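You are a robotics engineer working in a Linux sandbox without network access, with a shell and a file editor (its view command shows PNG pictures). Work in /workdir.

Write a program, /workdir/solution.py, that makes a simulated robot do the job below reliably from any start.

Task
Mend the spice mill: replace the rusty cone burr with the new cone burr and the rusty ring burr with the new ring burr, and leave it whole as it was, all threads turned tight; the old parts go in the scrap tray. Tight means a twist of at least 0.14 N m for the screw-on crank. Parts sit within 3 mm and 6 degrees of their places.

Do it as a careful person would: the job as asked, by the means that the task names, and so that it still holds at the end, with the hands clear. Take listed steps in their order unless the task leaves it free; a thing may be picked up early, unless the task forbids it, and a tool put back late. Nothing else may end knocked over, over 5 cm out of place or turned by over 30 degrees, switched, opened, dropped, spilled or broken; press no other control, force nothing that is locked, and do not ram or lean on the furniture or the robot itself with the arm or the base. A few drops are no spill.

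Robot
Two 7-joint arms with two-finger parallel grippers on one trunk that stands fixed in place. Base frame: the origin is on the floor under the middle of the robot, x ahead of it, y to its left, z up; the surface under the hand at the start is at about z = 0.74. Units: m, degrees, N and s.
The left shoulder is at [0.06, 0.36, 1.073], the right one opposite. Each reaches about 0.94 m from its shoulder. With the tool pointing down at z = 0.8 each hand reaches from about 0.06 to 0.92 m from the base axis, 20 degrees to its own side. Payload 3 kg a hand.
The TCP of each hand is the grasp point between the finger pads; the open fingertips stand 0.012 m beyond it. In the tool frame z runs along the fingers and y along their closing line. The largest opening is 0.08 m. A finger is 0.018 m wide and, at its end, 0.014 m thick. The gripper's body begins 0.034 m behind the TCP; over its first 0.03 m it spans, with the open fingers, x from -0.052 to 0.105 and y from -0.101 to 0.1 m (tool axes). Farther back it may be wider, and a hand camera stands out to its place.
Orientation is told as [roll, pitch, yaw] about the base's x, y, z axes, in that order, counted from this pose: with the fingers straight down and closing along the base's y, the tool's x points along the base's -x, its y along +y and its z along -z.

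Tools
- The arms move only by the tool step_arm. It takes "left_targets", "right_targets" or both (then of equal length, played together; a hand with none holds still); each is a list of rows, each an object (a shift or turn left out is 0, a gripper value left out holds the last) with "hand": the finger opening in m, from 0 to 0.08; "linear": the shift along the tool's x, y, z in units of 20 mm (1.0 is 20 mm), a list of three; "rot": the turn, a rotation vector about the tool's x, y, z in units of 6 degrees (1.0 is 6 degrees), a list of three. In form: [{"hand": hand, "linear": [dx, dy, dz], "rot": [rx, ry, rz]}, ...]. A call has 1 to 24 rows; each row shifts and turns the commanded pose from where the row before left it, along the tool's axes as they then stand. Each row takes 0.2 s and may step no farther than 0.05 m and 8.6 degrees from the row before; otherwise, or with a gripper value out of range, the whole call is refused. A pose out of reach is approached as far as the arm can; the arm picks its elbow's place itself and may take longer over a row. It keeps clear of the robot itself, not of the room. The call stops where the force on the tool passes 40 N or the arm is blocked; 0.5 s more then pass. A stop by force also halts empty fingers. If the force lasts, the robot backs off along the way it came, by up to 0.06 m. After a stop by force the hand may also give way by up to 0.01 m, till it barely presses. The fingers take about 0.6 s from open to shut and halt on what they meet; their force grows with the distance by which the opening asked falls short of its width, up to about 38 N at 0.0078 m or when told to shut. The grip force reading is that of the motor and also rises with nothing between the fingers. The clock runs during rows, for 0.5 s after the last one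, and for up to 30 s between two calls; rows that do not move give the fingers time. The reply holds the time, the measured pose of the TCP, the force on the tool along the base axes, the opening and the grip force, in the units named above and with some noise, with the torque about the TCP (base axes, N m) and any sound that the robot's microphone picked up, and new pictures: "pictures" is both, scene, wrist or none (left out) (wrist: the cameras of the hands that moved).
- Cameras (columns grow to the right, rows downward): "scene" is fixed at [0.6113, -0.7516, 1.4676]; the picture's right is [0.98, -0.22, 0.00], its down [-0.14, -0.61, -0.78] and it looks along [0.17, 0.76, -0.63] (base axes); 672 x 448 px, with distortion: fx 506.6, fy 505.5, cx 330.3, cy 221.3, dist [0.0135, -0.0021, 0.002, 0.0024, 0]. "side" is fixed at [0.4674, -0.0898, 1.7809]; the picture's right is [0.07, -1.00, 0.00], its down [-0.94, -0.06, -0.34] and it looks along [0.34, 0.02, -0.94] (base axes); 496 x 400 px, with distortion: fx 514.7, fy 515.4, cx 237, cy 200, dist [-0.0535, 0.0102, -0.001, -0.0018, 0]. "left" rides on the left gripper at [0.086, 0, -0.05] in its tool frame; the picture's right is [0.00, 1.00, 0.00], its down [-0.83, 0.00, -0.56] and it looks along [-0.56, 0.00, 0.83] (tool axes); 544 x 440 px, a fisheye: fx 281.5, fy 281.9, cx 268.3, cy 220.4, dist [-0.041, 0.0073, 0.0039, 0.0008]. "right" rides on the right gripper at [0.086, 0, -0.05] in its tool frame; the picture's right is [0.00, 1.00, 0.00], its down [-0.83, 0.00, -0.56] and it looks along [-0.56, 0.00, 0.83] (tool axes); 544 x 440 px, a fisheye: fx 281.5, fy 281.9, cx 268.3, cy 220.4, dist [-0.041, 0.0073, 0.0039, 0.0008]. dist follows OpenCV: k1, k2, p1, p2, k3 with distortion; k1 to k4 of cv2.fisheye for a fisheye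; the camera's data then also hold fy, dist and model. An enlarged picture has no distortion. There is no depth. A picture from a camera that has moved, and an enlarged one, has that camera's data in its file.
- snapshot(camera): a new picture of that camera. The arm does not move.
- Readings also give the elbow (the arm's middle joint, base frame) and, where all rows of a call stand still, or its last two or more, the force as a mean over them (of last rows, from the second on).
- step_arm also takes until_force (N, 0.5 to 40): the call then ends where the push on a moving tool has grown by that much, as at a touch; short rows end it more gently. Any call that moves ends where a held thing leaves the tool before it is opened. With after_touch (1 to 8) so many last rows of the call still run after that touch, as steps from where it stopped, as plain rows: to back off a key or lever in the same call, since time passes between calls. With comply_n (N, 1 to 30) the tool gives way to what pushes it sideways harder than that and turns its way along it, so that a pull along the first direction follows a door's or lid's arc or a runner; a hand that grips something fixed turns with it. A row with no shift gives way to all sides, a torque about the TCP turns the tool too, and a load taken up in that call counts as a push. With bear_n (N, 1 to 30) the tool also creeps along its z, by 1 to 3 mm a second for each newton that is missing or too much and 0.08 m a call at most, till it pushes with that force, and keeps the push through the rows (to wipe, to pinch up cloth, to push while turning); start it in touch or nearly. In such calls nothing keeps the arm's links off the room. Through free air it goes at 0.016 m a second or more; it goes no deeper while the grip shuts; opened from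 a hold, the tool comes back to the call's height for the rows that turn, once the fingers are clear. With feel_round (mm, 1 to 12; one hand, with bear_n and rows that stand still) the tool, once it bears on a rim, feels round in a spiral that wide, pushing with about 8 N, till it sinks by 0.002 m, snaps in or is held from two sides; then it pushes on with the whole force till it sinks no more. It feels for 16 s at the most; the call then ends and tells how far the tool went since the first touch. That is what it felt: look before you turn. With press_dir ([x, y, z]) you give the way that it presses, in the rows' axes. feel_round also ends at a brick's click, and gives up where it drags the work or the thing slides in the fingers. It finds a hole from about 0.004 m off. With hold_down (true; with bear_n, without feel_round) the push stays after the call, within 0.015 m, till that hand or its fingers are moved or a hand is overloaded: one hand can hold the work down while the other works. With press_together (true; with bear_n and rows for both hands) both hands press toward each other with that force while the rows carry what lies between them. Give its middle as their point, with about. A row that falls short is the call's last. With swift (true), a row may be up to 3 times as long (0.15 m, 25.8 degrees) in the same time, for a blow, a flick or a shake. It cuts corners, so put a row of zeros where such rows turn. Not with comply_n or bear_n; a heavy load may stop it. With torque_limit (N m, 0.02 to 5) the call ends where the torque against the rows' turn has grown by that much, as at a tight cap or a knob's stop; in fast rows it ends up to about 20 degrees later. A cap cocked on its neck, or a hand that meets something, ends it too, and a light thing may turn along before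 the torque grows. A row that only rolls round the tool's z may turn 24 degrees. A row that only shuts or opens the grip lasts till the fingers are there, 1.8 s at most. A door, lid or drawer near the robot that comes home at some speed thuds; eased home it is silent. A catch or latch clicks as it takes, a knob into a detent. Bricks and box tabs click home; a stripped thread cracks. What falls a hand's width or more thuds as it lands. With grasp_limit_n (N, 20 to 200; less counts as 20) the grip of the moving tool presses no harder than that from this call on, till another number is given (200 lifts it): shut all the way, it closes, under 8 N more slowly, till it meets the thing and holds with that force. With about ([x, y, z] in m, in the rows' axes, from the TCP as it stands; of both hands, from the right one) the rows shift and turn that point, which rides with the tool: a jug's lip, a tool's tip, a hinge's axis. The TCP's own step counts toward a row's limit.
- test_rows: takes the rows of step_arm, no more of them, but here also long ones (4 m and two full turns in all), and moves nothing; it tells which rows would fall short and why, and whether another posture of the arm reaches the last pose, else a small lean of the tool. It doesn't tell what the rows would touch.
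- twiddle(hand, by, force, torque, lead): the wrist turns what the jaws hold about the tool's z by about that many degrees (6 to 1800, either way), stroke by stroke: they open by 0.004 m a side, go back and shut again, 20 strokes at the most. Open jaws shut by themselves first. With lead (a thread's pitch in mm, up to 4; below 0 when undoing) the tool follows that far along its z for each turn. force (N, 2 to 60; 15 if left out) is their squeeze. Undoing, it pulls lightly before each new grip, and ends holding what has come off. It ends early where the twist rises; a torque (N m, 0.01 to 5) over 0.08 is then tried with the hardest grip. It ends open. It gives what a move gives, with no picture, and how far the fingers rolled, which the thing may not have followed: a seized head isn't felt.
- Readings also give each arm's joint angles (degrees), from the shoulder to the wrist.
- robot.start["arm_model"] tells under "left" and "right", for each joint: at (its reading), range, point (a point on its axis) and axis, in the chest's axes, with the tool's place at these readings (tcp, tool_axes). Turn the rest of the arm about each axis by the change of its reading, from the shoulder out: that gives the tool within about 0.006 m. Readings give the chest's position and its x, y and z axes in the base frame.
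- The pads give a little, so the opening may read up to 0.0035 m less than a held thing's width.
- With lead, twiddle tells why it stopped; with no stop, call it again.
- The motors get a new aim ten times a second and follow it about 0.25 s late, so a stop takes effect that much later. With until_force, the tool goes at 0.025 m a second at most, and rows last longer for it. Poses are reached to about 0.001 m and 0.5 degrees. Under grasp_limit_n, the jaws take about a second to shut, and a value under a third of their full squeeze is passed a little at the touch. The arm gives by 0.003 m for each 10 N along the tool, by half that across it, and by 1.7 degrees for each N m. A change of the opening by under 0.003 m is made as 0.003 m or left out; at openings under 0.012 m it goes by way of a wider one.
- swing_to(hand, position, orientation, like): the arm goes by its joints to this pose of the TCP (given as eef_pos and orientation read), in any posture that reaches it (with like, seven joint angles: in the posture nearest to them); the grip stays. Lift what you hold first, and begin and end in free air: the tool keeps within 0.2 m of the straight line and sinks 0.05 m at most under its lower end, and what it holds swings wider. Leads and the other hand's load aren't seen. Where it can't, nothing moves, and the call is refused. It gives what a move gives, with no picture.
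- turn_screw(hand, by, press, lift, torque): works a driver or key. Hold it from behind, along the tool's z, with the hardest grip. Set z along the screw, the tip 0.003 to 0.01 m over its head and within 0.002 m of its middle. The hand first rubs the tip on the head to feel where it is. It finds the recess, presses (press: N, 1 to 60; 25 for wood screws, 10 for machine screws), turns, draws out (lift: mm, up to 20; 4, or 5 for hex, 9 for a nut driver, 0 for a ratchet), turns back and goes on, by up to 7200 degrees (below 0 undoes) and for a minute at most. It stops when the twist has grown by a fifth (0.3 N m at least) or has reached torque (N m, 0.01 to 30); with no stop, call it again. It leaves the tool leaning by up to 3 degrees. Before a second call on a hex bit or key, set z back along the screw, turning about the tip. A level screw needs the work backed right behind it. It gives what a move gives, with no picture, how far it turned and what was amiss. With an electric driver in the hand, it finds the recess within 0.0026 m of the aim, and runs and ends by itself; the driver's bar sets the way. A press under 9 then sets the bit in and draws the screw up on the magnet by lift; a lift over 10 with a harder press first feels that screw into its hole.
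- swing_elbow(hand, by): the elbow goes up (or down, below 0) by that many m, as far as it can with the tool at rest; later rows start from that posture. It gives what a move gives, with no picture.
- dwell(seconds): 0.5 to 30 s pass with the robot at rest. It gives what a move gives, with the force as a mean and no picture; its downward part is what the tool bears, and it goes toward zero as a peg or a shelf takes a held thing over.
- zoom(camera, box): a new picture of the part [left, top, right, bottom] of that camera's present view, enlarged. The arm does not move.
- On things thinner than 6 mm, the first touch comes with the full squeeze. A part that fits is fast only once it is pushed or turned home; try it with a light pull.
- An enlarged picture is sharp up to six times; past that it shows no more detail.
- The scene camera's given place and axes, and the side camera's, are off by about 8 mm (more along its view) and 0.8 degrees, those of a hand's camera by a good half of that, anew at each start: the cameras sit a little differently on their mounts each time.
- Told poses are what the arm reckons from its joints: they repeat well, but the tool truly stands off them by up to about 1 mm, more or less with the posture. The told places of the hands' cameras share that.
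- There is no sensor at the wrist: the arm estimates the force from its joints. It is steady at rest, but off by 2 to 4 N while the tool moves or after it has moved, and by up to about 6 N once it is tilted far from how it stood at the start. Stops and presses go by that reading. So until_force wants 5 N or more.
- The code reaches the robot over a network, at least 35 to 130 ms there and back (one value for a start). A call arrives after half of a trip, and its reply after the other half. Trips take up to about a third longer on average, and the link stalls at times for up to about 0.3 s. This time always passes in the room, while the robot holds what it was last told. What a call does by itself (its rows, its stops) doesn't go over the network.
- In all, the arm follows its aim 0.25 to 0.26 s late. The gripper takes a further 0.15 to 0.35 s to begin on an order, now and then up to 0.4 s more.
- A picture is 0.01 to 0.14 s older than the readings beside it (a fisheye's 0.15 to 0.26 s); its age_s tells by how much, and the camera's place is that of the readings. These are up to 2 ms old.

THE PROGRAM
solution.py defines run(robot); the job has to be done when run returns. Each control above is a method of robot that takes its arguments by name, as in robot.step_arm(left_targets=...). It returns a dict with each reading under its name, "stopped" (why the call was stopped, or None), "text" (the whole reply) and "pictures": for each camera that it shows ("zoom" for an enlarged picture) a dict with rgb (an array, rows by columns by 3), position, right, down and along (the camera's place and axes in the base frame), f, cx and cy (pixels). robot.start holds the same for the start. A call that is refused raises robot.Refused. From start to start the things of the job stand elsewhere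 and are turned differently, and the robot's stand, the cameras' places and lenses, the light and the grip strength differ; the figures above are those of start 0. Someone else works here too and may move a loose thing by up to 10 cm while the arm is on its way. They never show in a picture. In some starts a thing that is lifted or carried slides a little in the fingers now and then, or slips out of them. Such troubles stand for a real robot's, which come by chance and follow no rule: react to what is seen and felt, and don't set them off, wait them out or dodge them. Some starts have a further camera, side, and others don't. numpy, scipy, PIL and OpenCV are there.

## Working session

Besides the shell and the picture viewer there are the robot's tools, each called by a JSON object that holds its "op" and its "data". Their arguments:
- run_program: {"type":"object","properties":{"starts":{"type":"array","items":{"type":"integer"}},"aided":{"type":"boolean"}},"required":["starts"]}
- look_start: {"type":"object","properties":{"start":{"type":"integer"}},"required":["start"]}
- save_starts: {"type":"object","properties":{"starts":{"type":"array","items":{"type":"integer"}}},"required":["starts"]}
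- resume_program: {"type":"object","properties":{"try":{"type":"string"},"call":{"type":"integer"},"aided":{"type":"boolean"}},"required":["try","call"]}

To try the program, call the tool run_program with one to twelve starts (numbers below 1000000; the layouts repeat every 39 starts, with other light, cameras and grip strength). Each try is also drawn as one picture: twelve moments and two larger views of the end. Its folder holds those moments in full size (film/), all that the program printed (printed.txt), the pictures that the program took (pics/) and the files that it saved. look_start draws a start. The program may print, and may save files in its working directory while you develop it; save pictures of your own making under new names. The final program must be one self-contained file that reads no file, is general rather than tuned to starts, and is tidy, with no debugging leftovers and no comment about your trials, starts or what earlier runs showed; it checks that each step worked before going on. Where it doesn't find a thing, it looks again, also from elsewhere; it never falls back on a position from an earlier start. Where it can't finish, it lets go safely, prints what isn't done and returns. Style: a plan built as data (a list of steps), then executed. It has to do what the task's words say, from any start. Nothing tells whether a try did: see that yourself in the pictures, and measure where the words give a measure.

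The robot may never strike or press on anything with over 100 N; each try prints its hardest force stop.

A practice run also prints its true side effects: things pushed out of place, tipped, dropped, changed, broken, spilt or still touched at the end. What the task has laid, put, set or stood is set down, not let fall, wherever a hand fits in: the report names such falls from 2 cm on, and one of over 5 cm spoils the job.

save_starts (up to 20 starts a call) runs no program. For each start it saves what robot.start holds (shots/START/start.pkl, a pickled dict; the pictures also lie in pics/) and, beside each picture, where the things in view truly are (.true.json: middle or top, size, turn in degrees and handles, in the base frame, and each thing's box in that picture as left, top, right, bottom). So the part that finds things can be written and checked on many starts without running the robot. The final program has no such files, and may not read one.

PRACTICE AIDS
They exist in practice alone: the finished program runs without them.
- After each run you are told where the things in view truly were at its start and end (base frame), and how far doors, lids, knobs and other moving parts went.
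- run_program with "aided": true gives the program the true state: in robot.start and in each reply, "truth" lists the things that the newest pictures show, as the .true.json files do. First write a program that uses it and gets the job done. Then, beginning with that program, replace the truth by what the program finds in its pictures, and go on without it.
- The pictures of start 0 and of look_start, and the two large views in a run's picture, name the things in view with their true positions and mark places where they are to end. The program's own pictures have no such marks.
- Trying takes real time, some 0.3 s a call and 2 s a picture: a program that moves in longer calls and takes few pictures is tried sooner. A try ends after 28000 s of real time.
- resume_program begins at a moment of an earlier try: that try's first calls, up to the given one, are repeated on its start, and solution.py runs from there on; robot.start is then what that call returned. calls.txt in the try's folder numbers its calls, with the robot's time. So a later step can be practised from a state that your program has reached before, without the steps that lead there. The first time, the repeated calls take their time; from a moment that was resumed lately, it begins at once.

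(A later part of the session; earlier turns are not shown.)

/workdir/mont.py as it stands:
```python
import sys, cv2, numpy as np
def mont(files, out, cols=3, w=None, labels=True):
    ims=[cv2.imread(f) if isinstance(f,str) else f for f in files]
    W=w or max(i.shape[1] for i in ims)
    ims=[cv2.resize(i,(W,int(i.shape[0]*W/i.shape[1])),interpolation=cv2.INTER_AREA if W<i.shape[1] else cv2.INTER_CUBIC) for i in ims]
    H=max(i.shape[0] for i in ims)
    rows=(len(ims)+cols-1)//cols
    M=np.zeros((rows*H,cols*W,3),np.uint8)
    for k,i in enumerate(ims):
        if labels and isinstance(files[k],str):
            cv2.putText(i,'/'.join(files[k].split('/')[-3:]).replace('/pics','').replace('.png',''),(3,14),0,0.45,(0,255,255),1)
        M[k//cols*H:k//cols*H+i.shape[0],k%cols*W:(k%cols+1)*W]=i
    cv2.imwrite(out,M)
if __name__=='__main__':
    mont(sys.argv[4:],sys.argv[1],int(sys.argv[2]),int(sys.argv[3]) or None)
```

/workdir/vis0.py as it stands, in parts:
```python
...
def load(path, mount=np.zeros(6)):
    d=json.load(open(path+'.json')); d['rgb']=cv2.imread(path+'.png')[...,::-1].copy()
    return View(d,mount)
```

View /workdir/m1.png

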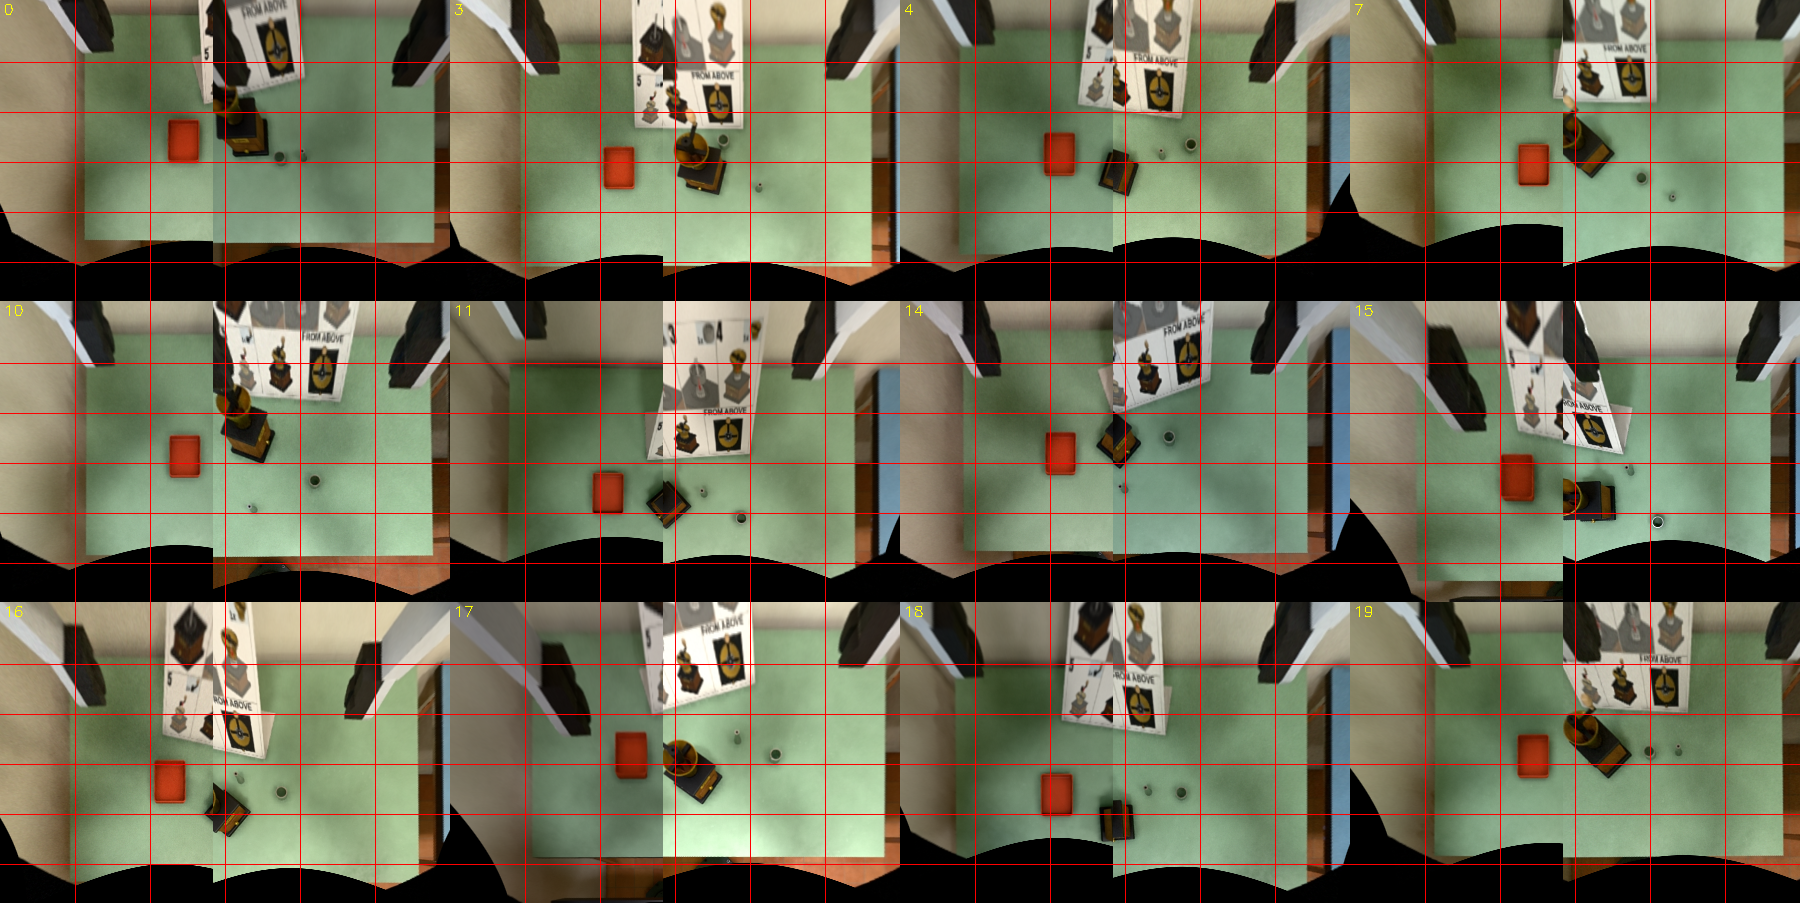

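```bash
cd /workdir && ls -la && cat devlib.py && cat kin0.py && ls runs
```

```text
total 4140
drwxr-xr-x  6 agent agent    4096 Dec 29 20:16 .
drwxr-xr-x 22 root  root     4096 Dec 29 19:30 ..
-rw-r--r--  1 agent agent    1191 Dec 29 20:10 ba1.pkl
-rw-r--r--  1 agent agent    1561 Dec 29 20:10 ba1.py
-rw-r--r--  1 agent agent    5110 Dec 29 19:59 devlib.py
-rw-r--r--  1 agent agent    1813 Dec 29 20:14 dim1.py
-rw-r--r--  1 agent agent     979 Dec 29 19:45 e1.py
-rw-r--r--  1 agent agent     300 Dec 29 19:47 e2.py
-rw-r--r--  1 agent agent    1001 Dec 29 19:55 e3.py
-rw-r--r--  1 agent agent    1091 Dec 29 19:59 e4.py
-rw-r--r--  1 agent agent    1379 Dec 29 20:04 e5.py
-rw-r--r--  1 agent agent    1568 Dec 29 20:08 e6.py
-rw-r--r--  1 agent agent    1707 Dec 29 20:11 e7.py
-rw-r--r--  1 agent agent     925 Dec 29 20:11 fing1.py
-rw-r--r--  1 agent agent     615 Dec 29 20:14 hand1.py
-rw-r--r--  1 agent agent     830 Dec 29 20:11 kin0.py
-rw-r--r--  1 agent agent 2116228 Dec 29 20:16 m1.png
-rw-r--r--  1 agent agent 2008958 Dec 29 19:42 m2.png
-rw-r--r--  1 agent agent     200 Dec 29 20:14 m8.npy
-rw-r--r--  1 agent agent    1314 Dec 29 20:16 map1.py
-rw-r--r--  1 agent agent     833 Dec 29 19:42 mont.py
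drwxr-xr-x  2 agent agent    4096 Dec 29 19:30 pics
drwxr-xr-x 13 agent agent    4096 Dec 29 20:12 runs
drwxr-xr-x 22 agent agent    4096 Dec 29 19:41 shots
-rw-r--r--  1 agent agent    6817 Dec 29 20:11 solution.py
drwxr-xr-x  3 agent agent    4096 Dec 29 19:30 start0
-rw-r--r--  1 agent agent    3266 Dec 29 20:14 vis0.py
import numpy as np, cv2, pickle, time
from scipy.spatial.transform import Rotation as Rot
R0 = np.diag([-1., 1., -1.])
np.set_printoptions(precision=4, suppress=True, linewidth=200)
def Rz(a): return Rot.from_euler('z', a, degrees=True).as_matrix()
def Ry(a): return Rot.from_euler('y', a, degrees=True).as_matrix()
def tool(yaw, tilt=0.):
    # tilt>0: camera side is raised
    return Rz(yaw) @ Ry(tilt) @ R0
class Dev:
    def __init__(s, robot):
        s.robot = robot; s.r = robot.start; s.truth = {}; s.n = 0
        s.note(robot.start)
    def note(s, r):
        if 'left_eef_pos' in r or 'right_eef_pos' in r:
            s.r = {**s.r, **r}
        for t in r.get('truth', []) or []: s.truth[t['name']] = t
        return r
    def call(s, name, show=False, **k):
        t0 = time.time()
        r = s.note(getattr(s.robot, name)(**k))
        s.n += 1
        if show: print('##', s.n, name, {a: b for a, b in k.items() if 'targets' not in a}, '\n   ', ' | '.join(l for l in r['text'].split('\n') if not l.startswith(('chest','left_elbow','right_elbow', 'left_' if ('right_targets' in k or k.get('hand')=='right') else 'right_'))), 'stopped', r.get('stopped'))
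        elif r.get('stopped'): print('##', s.n, name, 'stopped', r['stopped'])
        return r
    def p(s, h): return np.array(s.r[h + '_eef_pos'], float)
    def R(s, h): return Rot.from_euler('xyz', s.r[h + '_orientation'], degrees=True).as_matrix() @ R0
    def st(s, h, tag=''):
        r = s.r
        print(tag, 't', r['time'], h, 'p', s.p(h), 'o', r[h+'_orientation'], 'F', r[h+'_contact_force'], 'T', r[h+'_torque'], 'w', r[h+'_gripper_width'], 'gf', r[h+'_gripper_force'], 'q', r[h+'_joint angles'])
    def rows(s, p, R, p1, R1, step=0.04, turn=8., hand=None):
        rv = Rot.from_matrix(R.T @ R1).as_rotvec()
        n = max(1, int(np.ceil(max(np.linalg.norm(p1 - p) / step, np.degrees(np.linalg.norm(rv)) / turn))))
        out = []
        for i in range(n):
            Ri = R @ Rot.from_rotvec(rv * i / n).as_matrix()
            row = {'linear': (Ri.T @ (p1 - p) / n / 0.02).tolist(), 'rot': (np.degrees(rv) / n / 6).tolist()}
            if hand is not None: row['hand'] = hand
            out.append(row)
        return out
    def move(s, h, p=None, R=None, step=0.04, turn=8., hand=None, show=False, **k):
        p = s.p(h) if p is None else np.array(p, float)
        R = s.R(h) if R is None else R
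        rows = s.rows(s.p(h), s.R(h), p, R, step, turn, hand)
        for i in range(0, len(rows), 24):
            r = s.call('step_arm', show=show, **{h + '_targets': rows[i:i + 24]}, **k)
            if r['stopped']: break
        return r
    def go(s, h, p=None, R=None, **k):
        p = s.p(h) if p is None else np.array(p, float)
        R = s.R(h) if R is None else R
        r = s.move(h, p, R, **k)
        for _ in range(2):
            e = np.linalg.norm(s.p(h) - p); a = np.degrees(Rot.from_matrix(R.T @ s.R(h)).magnitude())
            if r['stopped'] or (e < 0.0003 and a < 0.25): break
            print('   corr', round(e*1000,2), round(a,2))
            r = s.move(h, p, R)
        return r
    def grip(s, h, w, show=False, **k):
        return s.call('step_arm', show=show, **{h + '_targets': [{'hand': w}, {}, {}]}, **k)
    def T(s, *names):
        for n in names: print('   truth', n, {k:v for k,v in s.truth.get(n,{}).items() if k not in ('name','size')})
    def c(s, n): 
        t = s.truth[n]; return np.array(t.get('centre', t.get('top')), float)
    def zoom_at(s, cam, P, half=0.06):
        pic = s.robot.start['pictures'][cam] if cam in ('scene','side') and cam in s.robot.start.get('pictures',{}) else s.call('snapshot', camera=cam)['pictures'][cam]
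        d = np.array(P) - pic['position']; z = d @ pic['along']
        u = pic['cx'] + pic['f'] * (d @ pic['right']) / z; v = pic['cy'] + pic['f'] * (d @ pic['down']) / z
        m = pic['f'] * half / z; H, W = pic['rgb'].shape[:2]
        return s.call('zoom', camera=cam, box=[max(0,int(u - m*W/H)), max(0,int(v - m)), min(W,int(u + m*W/H)), min(H,int(v + m))])
    def roll(s, h, deg, rise=0., hand=None, per=24., show=False, **k):
        # deg>0: counter-clockwise from above
        n = int(np.ceil(abs(deg) / per))
        rows = [{'rot': [0, 0, -deg / n / 6], 'linear': [0, 0, -rise / n / 0.02]} for _ in range(n)]
        if hand is not None: rows[0]['hand'] = hand
        return s.call('step_arm', show=show, **{h + '_targets': rows}, **k)

    def wz(s, h, P, half=0.05):
        # zoom of wrist camera around world point P
        p, R = s.p(h), s.R(h)
        C = p + R @ np.array([0.086, 0, -0.05])
        A = R @ np.array([[0, 1, 0], [-0.8275, 0, -0.5615], [-0.5615, 0, 0.8275]]).T
        x = A.T @ (np.array(P) - C); r = np.linalg.norm(x)
        th = np.arccos(x[2] / r); k = th * (1 - 0.041 * th**2 + 0.0073 * th**4) / max(np.hypot(x[0], x[1]), 1e-9)
        u, v = 268.3 + 281.5 * k * x[0], 220.4 + 281.9 * k * x[1]
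        m = 281.5 * half / r
        box=[max(0,int(u - m*544/440)), max(0,int(v - m)), min(544,int(u + m*544/440)), min(440,int(v + m))]
        return s.call('zoom', camera=h, box=box)
import numpy as np, pickle, glob
from scipy.spatial.transform import Rotation as Rot
np.set_printoptions(precision=4, suppress=True, linewidth=200)
def fk(m, chest, q):
    R=np.eye(3); t=np.zeros(3)
    for a,p,ax,qq in zip(m['at'],m['point'],m['axis'],q):
        Rj=Rot.from_rotvec(np.array(ax)/np.linalg.norm(ax)*np.radians(qq-a)).as_matrix()
        t=t+R@(p-Rj@np.array(p)); R=R@Rj
    return chest+t+R@m['tcp'], R@np.array(m['tool_axes']).T
for s in (1,13):
    st=pickle.load(open(f'shots/{s}/start.pkl','rb'))
    D=pickle.load(open(f'runs/008_start{s}/views.pkl','rb'))
    for o in D['out']:
        if o['tag']!='rim': continue
        p,R=fk(st['arm_model'][o['hand']],np.array(st['chest position']),o['q'])
        print(o['hand'],o['q'],(p-o['p'])*1000,np.degrees(Rot.from_matrix(R.T@o['R']).magnitude()).round(2))
002_start0
003_start8
004_start8
005_start8
006_start8
007_start8
008_start1
008_start12
008_start13
008_start9
009_start12
```

```bash
cd /workdir && cat vis0.py && cat ba1.py && cat e7.py
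```

```text
import numpy as np, cv2, pickle, glob
from scipy.spatial.transform import Rotation as Rot
from scipy.optimize import least_squares
np.set_printoptions(precision=3, suppress=True, linewidth=200)
class View:
    def __init__(s, pic, mount=np.zeros(6)):
        s.pic=pic; s.rgb=np.asarray(pic['rgb']); s.mount=np.array(mount,float)
        A=np.column_stack([pic['right'],pic['down'],pic['along']]); U,_,Vt=np.linalg.svd(A); s.A0=U@Vt; s.C0=np.array(pic['position'],float)
        s.f=np.array([pic['f'],pic.get('fy',pic['f'])]); s.c=np.array([pic['cx'],pic['cy']])
        s.img=cv2.GaussianBlur(np.sqrt(s.rgb.astype(np.float32)/255+0.02),(0,0),0.8)
    def frame(s, m=None):
        m=s.mount if m is None else m
        return s.C0+s.A0@m[:3], s.A0@Rot.from_rotvec(m[3:]).as_matrix()
    def project(s,P,m=None):
        C,A=s.frame(m); X=(P-C)@A
        return X[...,:2]/X[...,2:]*s.f+s.c
    def rays(s,uv,m=None):
        C,A=s.frame(m); x=(np.asarray(uv,float)-s.c)/s.f
        return C, np.concatenate([x,np.ones_like(x[...,:1])],-1)@A.T
    def on_plane(s,uv,z,m=None):
        C,d=s.rays(uv,m); return C+d*((z-C[2])/d[...,2:])
    def sample(s,uv,img=None):
        return cv2.remap(s.img if img is None else img,uv[...,0].astype(np.float32),uv[...,1].astype(np.float32),cv2.INTER_LINEAR,borderMode=cv2.BORDER_REPLICATE)
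    def plan(s,c,half,res,img=None):
        g=np.arange(-round(half/res),round(half/res)+1)*res
        P=np.stack(np.broadcast_arrays(c[0]+g[None,:],c[1]+g[:,None],c[2]),-1)
        return s.sample(s.project(P),img),g
def circle(c,r,n=120):
    a=np.arange(n)*2*np.pi/n; N=np.stack([np.cos(a),np.sin(a),0*a],1)
    return np.array(c)+r*N,N
def field(im):
    gx=cv2.Scharr(im,-1,1,0)/32; gy=cv2.Scharr(im,-1,0,1)/32
    a=(gx*gx).sum(2); b=(gy*gy).sum(2); c=(gx*gy).sum(2); t=a+b
    t=t+9*np.median(t)
    return (a-b)/t,2*c/t
def circ_search(v,c,radii,span,res):
    im,g=v.plan(c,max(radii)+span,res); f1,f2=field(im)
    k=int(max(radii)/res)+2; y,x=np.mgrid[-k:k+1,-k:k+1]; r=np.hypot(x,y); th=np.arctan2(y,x)
    w=sum(np.exp(-0.5*((r-q/res)/0.8)**2) for q in radii); w/=w.sum()
    S=cv2.filter2D(f1,-1,(w*np.cos(2*th)).astype(np.float32),borderType=0)+cv2.filter2D(f2,-1,(w*np.sin(2*th)).astype(np.float32),borderType=0)
    S[(np.abs(g)>span)[None,:]|(np.abs(g)>span)[:,None]]=-1
    i,j=np.unravel_index(S.argmax(),S.shape)
    return np.array([c[0]+g[j],c[1]+g[i],c[2]]),S.max()
def edges(v,P,N,reach):
    uv=v.project(P); T=np.cross(N,[0,0,1]); t=v.project(P+1e-4*T)-uv; t/=np.linalg.norm(t,axis=1)[:,None]
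    n=np.stack([t[:,1],-t[:,0]],1); sc=((v.project(P+1e-3*N)-uv)*n).sum(1)/1e-3
    s=np.linspace(-reach,reach,21)[None,:]*np.abs(sc)[:,None]
    q=uv[:,None]+s[...,None]*n[:,None]
    g=np.linalg.norm(v.sample(q+0.75*n[:,None])-v.sample(q-0.75*n[:,None]),axis=2)
    k=g.argmax(1); ok=(k>0)&(k<20); k=np.clip(k,1,19); i=np.arange(len(k))
    a,b,c=g[i,k-1],g[i,k],g[i,k+1]
    w=np.maximum(g-0.7*b[:,None],0); off=(w*s).sum(1)/(w.sum(1)+1e-9)
    e=uv+off[:,None]*n
    ok&=(b>0.02)&(e>2).all(1)&(e<np.array(v.rgb.shape[1::-1])-3).all(1)
    return e[ok]
import json
def load(path, mount=np.zeros(6)):
    d=json.load(open(path+'.json')); d['rgb']=cv2.imread(path+'.png')[...,::-1].copy()
    return View(d,mount)
from vis0 import *
res={}
for run in sorted(glob.glob('runs/008_*')):
    D=pickle.load(open(run+'/views.pkl','rb')); c=np.array(D['truth']['hopper']['centre'])
    for h in ('right','left'):
        V=[View(o['pic']) for o in D['out'] if o['hand']==h and o['tag']=='rim']
        x=np.array([0,0,0,0,0,0,c[0],c[1],0.890,0.0515,0.0487])
        E=[]
        for v in V:
            best=max((circ_search(v,[c[0],c[1],z],x[9:11],0.015,0.0005) for z in np.arange(0.876,0.904,0.002)),key=lambda t:t[1])
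            E.append([edges(v,*circle(best[0],r),0.0012) for r in x[9:11]])
        for it in range(3):
            def f(x):
                return np.concatenate([(np.linalg.norm(v.on_plane(e,x[8],x[:6])[:,:2]-x[6:8],axis=1)-x[9+k])*1000 for v,ee in zip(V,E) for k,e in enumerate(ee)])
            s=least_squares(f,x,loss='cauchy',f_scale=0.3,x_scale=1e-3); x=s.x
            for v in V: v.mount=x[:6]
            E=[[edges(v,*circle(x[6:9],r),0.001) for r in x[9:11]] for v in V]
        print(run,h,'t',x[:3]*1000,'r',np.degrees(x[3:6]),'c-true',(x[6:8]-c[:2])*1000,'z',x[8]*1000,'R',x[9:]*1000,'mad',np.median(np.abs(s.fun)))
        # per-view centre
        for v,ee in zip(V,E):
            g=lambda y: np.concatenate([(np.linalg.norm(v.on_plane(e,y[2])[:,:2]-y[:2],axis=1)-x[9+k])*1000 for k,e in enumerate(ee)])
            s=least_squares(g,x[6:9],loss='cauchy',f_scale=0.15,x_scale=1e-3)
            print('      ',(s.x-x[6:9])*1000,[len(e) for e in ee],np.median(np.abs(s.fun)).round(3))
        res[run,h]=x
pickle.dump(res,open('ba1.pkl','wb'))
def run(robot):
    d = Dev(robot); out=[]
    c = d.c('hopper')
    d.move('left',[0.45,0.30,1.05],tool(0))
    d.move('right',[0.50,-0.20,1.05],tool(0))
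    # left camera looks along -y
    R = Rz(-90) @ Ry(-56) @ R0
    d.move('left',[0.50,0.12,1.03],R)
    d.call('dwell',seconds=0.5)
    r=d.wz('left',d.p('right')+[0,0,0.09],0.16); out.append((r['pictures']['zoom'],d.p('right'),d.R('right')))
    d.move('right',None,tool(-90)); d.call('dwell',seconds=0.5)
    r=d.wz('left',d.p('right')+[0,0,0.09],0.16); out.append((r['pictures']['zoom'],d.p('right'),d.R('right')))
    d.move('right',None,tool(0)); d.move('right',None,tool(90)); d.call('dwell',seconds=0.5)
    r=d.wz('left',d.p('right')+[0,0,0.09],0.16); out.append((r['pictures']['zoom'],d.p('right'),d.R('right')))
    pickle.dump(out,open('hand.pkl','wb'))
    d.move('left',[0.45,0.40,1.1],tool(0))
    h='right'
    d.go(h,[c[0],c[1],0.97],tool(0),hand=0.04)
    d.go(h,[c[0],c[1],0.917],tool(0),step=0.02)
    d.grip(h,0.0); d.st(h)
    for k in range(5):
        d.call('step_arm',right_targets=[{'linear':[0,0.1,0]},{},{},{}]); d.st(h,'side')
    d.call('snapshot',camera='scene'); d.T('spice mill')
    for k in range(5):
        d.call('step_arm',right_targets=[{'linear':[0,0,-0.1]},{},{},{}]); d.st(h,'up')
    d.call('snapshot',camera='scene'); d.T('spice mill')
    d.call('step_arm',right_targets=[{'linear':[0,0,0.1]}]*5+[{},{},{}]); d.st(h,'down')
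    for k in range(6):
        d.call('step_arm',right_targets=[{'rot':[0,0,0.5]},{},{},{}]); d.st(h,'tighten')
    d.call('snapshot',camera='scene'); d.T('spice mill','screw-on crank','hopper')
    print(robot.test_rows(right_targets=[{'linear':[0,0,-5]},{'linear':[-30,0,0]}]))
```

View /workdir/start0/pics/000_scene.png

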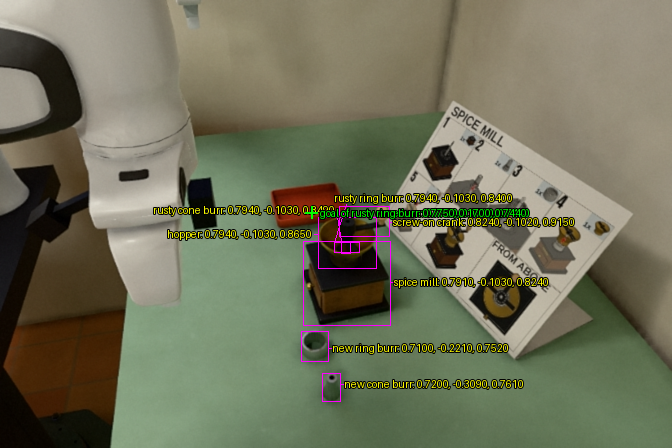

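```bash
cd /workdir && python3 -c "
import pickle,json,glob,numpy as np
for s in range(20):
    T={}
    for f in glob.glob(f'shots/{s}/pics/*.true.json'):
        d=json.load(open(f))
        if s==0 and not T: print(json.dumps(d)[:1500])
        L=d if isinstance(d,list) else d.get('things',d.get('truth'))
        for t in L: T[t['name']]=t
    st=pickle.load(open(f'shots/{s}/start.pkl','rb'))
    g=lambda n: np.round(T[n].get('centre',T[n].get('top'))[:2],3).tolist() if n in T else None
    print(s,'mill',g('hopper'),T['spice mill'].get('yaw',T['spice mill'].get('turn')),'cone',g('new cone burr'),'ring',g('new ring burr'),'tray',g('scrap tray'),'L',st['left_eef_pos'],'R',st['right_eef_pos'],list(st['pictures']))
print(st['arm_model'])
"; cat map1.py; ls shots/0 shots/0/pics
```

```text
{"time_s": 0.0, "things": [{"name": "spice mill", "centre": [0.791, -0.103, 0.824], "size": [0.136, 0.142, 0.168], "yaw": -87.0, "tilt": 0, "foot_top_z": [0.74, 0.908], "box": [227, 174, 292, 249]}, {"name": "new cone burr", "centre": [0.72, -0.309, 0.761], "size": [0.029, 0.028, 0.042], "yaw": 37.0, "tilt": 0, "foot_top_z": [0.74, 0.782], "box": [349, 248, 365, 264]}, {"name": "new ring burr", "centre": [0.71, -0.221, 0.752], "size": [0.046, 0.046, 0.024], "yaw": -17.0, "tilt": 0, "foot_top_z": [0.74, 0.764], "box": [303, 245, 327, 270]}, {"name": "hopper", "centre": [0.794, -0.103, 0.865], "size": [0.103, 0.103, 0.062], "yaw": -87.0, "tilt": 0, "foot_top_z": [0.834, 0.896], "box": [235, 168, 289, 219]}, {"name": "screw-on crank", "centre": [0.824, -0.102, 0.915], "size": [0.028, 0.089, 0.038], "yaw": -87.0, "tilt": 0, "foot_top_z": [0.896, 0.934], "box": [255, 147, 270, 198]}, {"name": "rusty cone burr", "centre": [0.794, -0.103, 0.849], "size": [0.029, 0.028, 0.042], "yaw": -87.0, "tilt":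 0, "foot_top_z": [0.828, 0.87], "box": [253, 197, 269, 209]}, {"name": "rusty ring burr", "centre": [0.794, -0.103, 0.84], "size": [0.046, 0.046, 0.024], "yaw": -87.0, "tilt": 0, "foot_top_z": [0.828, 0.852], "box": [249, 197, 273, 211]}, {"name": "scrap", "top": [0.775, 0.17, 0.744], "size": [0.112, 0.152], "yaw": -90.0}]}
0 mill [0.794, -0.103] -87.0 cone [0.72, -0.309] ring [0.71, -0.221] tray None L [0.5834, 0.1237, 1.2133] R [0.5378, -0.3535, 1.1137] ['scene', 'right', 'left', 'side']
1 mill [0.572, -0.042] -82.0 cone [0.773, -0.311] ring [0.65, -0.191] tray [0.675, 0.27] L [0.609, 0.2527, 1.1373] R [0.565, -0.3368, 1.1133] ['scene', 'right', 'left', 'side']
2 mill [0.559, -0.112] -80.0 cone [0.738, -0.172] ring [0.437, -0.256] tray None L [0.618, 0.1817, 1.2135] R [0.4885, -0.3748, 1.1173] ['scene', 'right', 'left', 'side']
3 mill [0.652, -0.116] -104.0 cone [0.596, -0.326] ring [0.778, -0.186] tray None L [0.5276, 0.142, 1.204] R [0.4937, -0.2748, 1.1813] ['scene', 'right', 'left', 'side']
4 mill [0.653, 0.033] -108.0 cone [0.73, -0.144] ring [0.766, -0.256] tray None L [0.5568, 0.239, 1.2048] R [0.5809, -0.1933, 1.1335] ['scene', 'right', 'left', 'side']
5 mill [0.635, 0.054] -94.0 cone [0.761, -0.216] ring [0.627, -0.187] tray None L [0.5531, 0.2108, 1.183] R [0.5452, -0.2336, 1.1136] ['scene', 'right', 'left', 'side']
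6 mill [0.729, -0.084] -84.0 cone [0.597, -0.133] ring [0.606, -0.23] tray None L [0.4715, 0.1145, 1.2195] R [0.6066, -0.2925, 1.1498] ['scene', 'right', 'left', 'side']
7 mill [0.734, -0.065] -133.0 cone [0.56, -0.385] ring [0.634, -0.268] tray [0.675, 0.17] L [0.6421, 0.1945, 1.1699] R [0.5635, -0.3474, 1.2147] ['scene', 'right', 'left', 'side']
8 mill [0.623, -0.059] -103.0 cone [0.745, -0.002] ring [0.587, -0.221] tray None L [0.551, 0.2422, 1.1987] R [0.5598, -0.2406, 1.1787] ['scene', 'right', 'left', 'side']
9 mill [0.609, -0.019] -106.0 cone [0.617, -0.194] ring [0.471, -0.143] tray [0.675, 0.22] L [0.6448, 0.2061, 1.1461] R [0.529, -0.2728, 1.1571] ['scene', 'right', 'left', 'side']
10 mill [0.792, -0.11] -21.0 cone [0.523, -0.11] ring [0.629, -0.353] tray None L [0.5653, 0.1896, 1.1937] R [0.4623, -0.3144, 1.191] ['scene', 'right', 'left', 'side']
11 mill [0.534, 0.025] -138.0 cone [0.579, -0.119] ring [0.478, -0.266] tray None L [0.6015, 0.2412, 1.2054] R [0.523, -0.2028, 1.1753] ['scene', 'right', 'left', 'side']
12 mill [0.591, 0.016] -93.0 cone [0.561, -0.196] ring [0.705, -0.119] tray None L [0.523, 0.2462, 1.2025] R [0.6452, -0.2441, 1.1302] ['scene', 'right', 'left', 'side']
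13 mill [0.568, -0.053] -77.0 cone [0.754, -0.163] ring [0.719, -0.008] tray [0.675, 0.27] L [0.5391, 0.2184, 1.1718] R [0.5433, -0.24, 1.1497] ['scene', 'right', 'left', 'side']
14 mill [0.771, 0.031] -41.0 cone [0.593, 0.006] ring [0.789, -0.175] tray None L [0.5254, 0.2612, 1.1909] R [0.5338, -0.2057, 1.171] ['scene', 'right', 'left', 'side']
15 mill [0.541, -0.091] -87.0 cone [0.67, -0.219] ring [0.469, -0.332] tray None L [0.3326, 0.0448, 1.1295] R [0.5717, -0.3822, 1.1302] ['scene', 'right', 'left', 'side']
16 mill [0.513, -0.011] -40.0 cone [0.65, -0.063] ring [0.59, -0.229] tray [0.625, 0.22] L [0.4806, 0.2172, 1.1262] R [0.4662, -0.2607, 1.1325] ['scene', 'right', 'left', 'side']
17 mill [0.635, -0.093] -36.0 cone [0.794, -0.245] ring [0.726, -0.391] tray None L [0.3319, 0.0518, 1.1331] R [0.498, -0.2822, 1.1931] ['scene', 'right', 'left', 'side']
18 mill [0.467, 0.031] -87.0 cone [0.591, -0.096] ring [0.579, -0.226] tray [0.575, 0.27] L [0.5823, 0.2687, 1.1106] R [0.4807, -0.2245, 1.1818] ['scene', 'right', 'left', 'side']
19 mill [0.743, -0.131] -135.0 cone [0.752, -0.412] ring [0.745, -0.3] tray [0.725, 0.17] L [0.5692, 0.114, 1.1473] R [0.5358, -0.4278, 1.219] ['scene', 'right', 'left', 'side']
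{'left': {'at': [21.38, 0.57, 4.44, 106.53, -0.08, 72.8, 25.83], 'range': [[-164.0, 164.0], [-99.0, 99.0], [-164.0, 164.0], [6.0, 174.0], [-164.0, 164.0], [-33.0, 179.0], [-209.0, 119.0]], 'point': [[0.06, 0.36, 0.0], [0.06, 0.36, 0.0], [0.0629, 0.3589, 0.316], [0.1372, 0.3229, 0.3152], [0.4894, 0.1525, 0.2812], [0.4894, 0.1525, 0.2812], [0.5688, 0.1141, 0.1744]], 'axis': [[0.0, 0.0, -1.0], [0.3646, 0.9312, 0.0], [-0.0092, 0.0036, -1.0], [0.4356, 0.9002, -0.0008], [-0.8603, 0.4166, 0.2939], [0.4359, 0.9, 0.0006], [-0.002, 0.0003, 1.0]], 'slides': [False, False, False, False, False, False, False], 'tcp': [0.569, 0.114, 0.0744], 'tool_axes': [[-1.0, 0.0003, -0.002], [0.0003, 1.0, -0.0003], [0.002, -0.0003, -1.0]]}, 'right': {'at': [-6.69, -14.47, -1.25, 112.7, -0.32, 81.81, -8.11], 'range': [[-164.0, 164.0], [-99.0, 99.0], [-164.0, 164.0], [6.0, 174.0], [-164.0, 164.0], [-33.0, 179.0], [-209.0, 119.0]], 'point': [[0.06, -0.36, 0.0], [0.06, -0.36, 0.0], [-0.0184, -0.3508, 0.306], [0.0607, -0.3619, 0.3266], [0.4488, -0.4159, 0.3532], [0.4488, -0.4159, 0.3532], [0.5359, -0.4279, 0.2462]], 'axis': [[0.0, 0.0, 1.0], [0.1165, 0.9932, 0.0], [-0.2481, 0.0291, 0.9683], [0.1375, 0.9905, 0.0055], [0.9804, -0.1353, -0.1432], [0.1367, 0.9906, 0.0], [-0.0007, 0.0001, -1.0]], 'slides': [False, False, False, False, False, False, False], 'tcp': [0.5358, -0.4279, 0.1462], 'tool_axes': [[-1.0, -0.0044, 0.0007], [-0.0044, 1.0, 0.0001], [-0.0007, 0.0001, -1.0]]}}
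from vis0 import *
from mont import mont
def proj(pic,P):
    A=np.column_stack([pic['right'],pic['down'],pic['along']]); X=(P-pic['position'])@A; d=pic['dist']
    if pic['model']=='fisheye':
        r=np.hypot(X[...,0],X[...,1]); th=np.arctan2(r,X[...,2]); k=th*(1+d[0]*th**2+d[1]*th**4+d[2]*th**6+d[3]*th**8)/r
        x,y=X[...,0]*k,X[...,1]*k
    else:
        x,y=X[...,0]/X[...,2],X[...,1]/X[...,2]; r2=x*x+y*y; k=1+d[0]*r2+d[1]*r2*r2; x,y=x*k,y*k
    return np.stack([x*pic['f']+pic['cx'],y*pic['fy']+pic['cy']],-1).astype(np.float32)
ims=[]
xs=np.arange(1.35,0.15,-0.004); ys=np.arange(0.9,-0.9,-0.004)
P=np.stack(np.broadcast_arrays(xs[:,None],ys[None,:],0.74),-1)
for s in (0,3,4,7,10,11,14,15,16,17,18,19):
    st=pickle.load(open(f'shots/{s}/start.pkl','rb'))
    out=0
    for c,m in (('left',ys>0.05),('right',ys<=0.05)):
        pic=st['pictures'][c]; uv=proj(pic,P)
        out=out+cv2.remap(pic['rgb'],uv[...,0],uv[...,1],1)*m[None,:,None]
    im=out[...,::-1].astype(np.uint8).copy()
    for x in (0.3,0.5,0.7,0.9,1.1): cv2.line(im,(0,int((1.35-x)/0.004)),(450,int((1.35-x)/0.004)),(0,0,255),1)
    for y in (-0.6,-0.3,0,0.3,0.6): cv2.line(im,(int((0.9-y)/0.004),0),(int((0.9-y)/0.004),300),(0,0,255),1)
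    cv2.putText(im,str(s),(3,14),0,0.5,(0,255,255),1); ims.append(im)
mont(ims,'m1.png',4)
shots/0:
pics
start.pkl

shots/0/pics:
000_left.json
000_left.png
000_left.true.json
000_right.json
000_right.png
000_right.true.json
000_scene.json
000_scene.png
000_scene.true.json
000_side.json
000_side.png
000_side.true.json
```

```bash
cd /workdir && ls runs/007_start8/pics runs/006_start8/pics | head -80; python3 -c "
from mont import mont
import cv2
ims=[cv2.imread(f'shots/{s}/pics/000_{c}.png') for s in (0,13,15) for c in ('left','right')]
mont(ims,'m1.png',3)
"; cat mont.py
```

```text
runs/006_start8/pics:
116_scene.json
116_scene.png
118_zoom.json
118_zoom.png
123_zoom.json
123_zoom.png
130_zoom.json
130_zoom.png
132_zoom.json
132_zoom.png
133_zoom.json
133_zoom.png
142_zoom.json
142_zoom.png

runs/007_start8/pics:
145_zoom.json
145_zoom.png
146_scene.json
146_scene.png
147_zoom.json
147_zoom.png
154_zoom.json
154_zoom.png
156_zoom.json
156_zoom.png
158_zoom.json
158_zoom.png
159_scene.json
159_scene.png
160_zoom.json
160_zoom.png
165_scene.json
165_scene.png
166_zoom.json
166_zoom.png
168_zoom.json
168_zoom.png
170_scene.json
170_scene.png
171_zoom.json
171_zoom.png
173_zoom.json
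173_zoom.png
174_scene.json
174_scene.png
175_zoom.json
175_zoom.png
import sys, cv2, numpy as np
def mont(files, out, cols=3, w=None, labels=True):
    ims=[cv2.imread(f) if isinstance(f,str) else f for f in files]
    W=w or max(i.shape[1] for i in ims)
    ims=[cv2.resize(i,(W,int(i.shape[0]*W/i.shape[1])),interpolation=cv2.INTER_AREA if W<i.shape[1] else cv2.INTER_CUBIC) for i in ims]
    H=max(i.shape[0] for i in ims)
    rows=(len(ims)+cols-1)//cols
    M=np.zeros((rows*H,cols*W,3),np.uint8)
    for k,i in enumerate(ims):
        if labels and isinstance(files[k],str):
            cv2.putText(i,'/'.join(files[k].split('/')[-3:]).replace('/pics','').replace('.png',''),(3,14),0,0.45,(0,255,255),1)
        M[k//cols*H:k//cols*H+i.shape[0],k%cols*W:(k%cols+1)*W]=i
    cv2.imwrite(out,M)
if __name__=='__main__':
    mont(sys.argv[4:],sys.argv[1],int(sys.argv[2]),int(sys.argv[3]) or None)
```

View /workdir/m1.png

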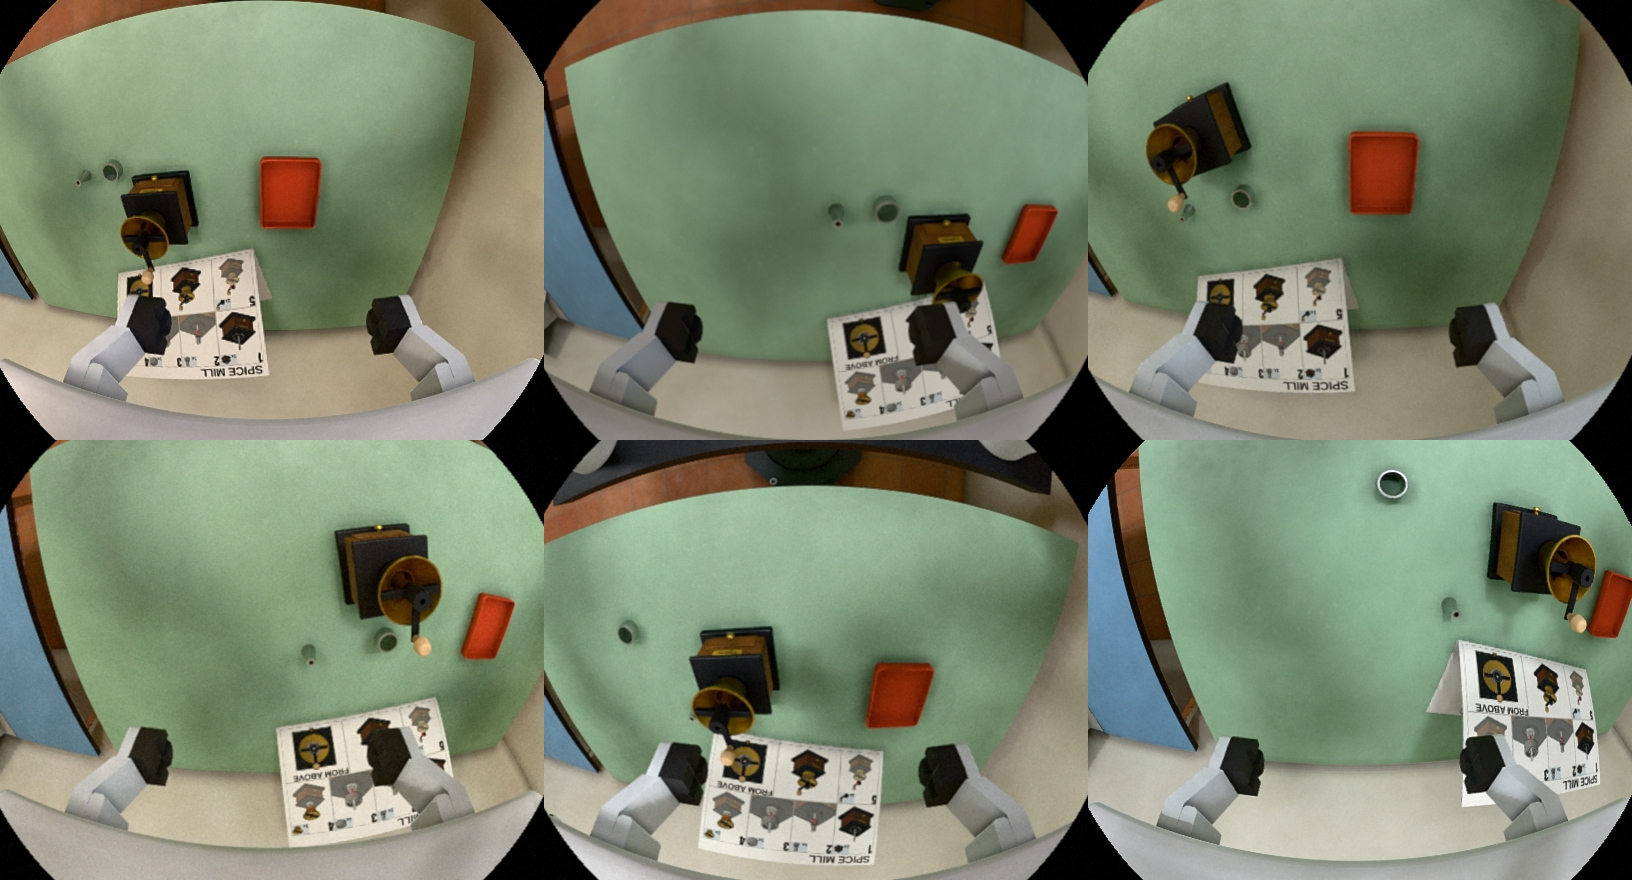

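```bash
cd /workdir && python3 mont.py m1.png 5 380 runs/006_start8/pics/{118,123,130,132,142}_zoom.png runs/007_start8/pics/{145,147,154,156,158,160,166,168,171,175}_zoom.png
```

```text
(no output)
```

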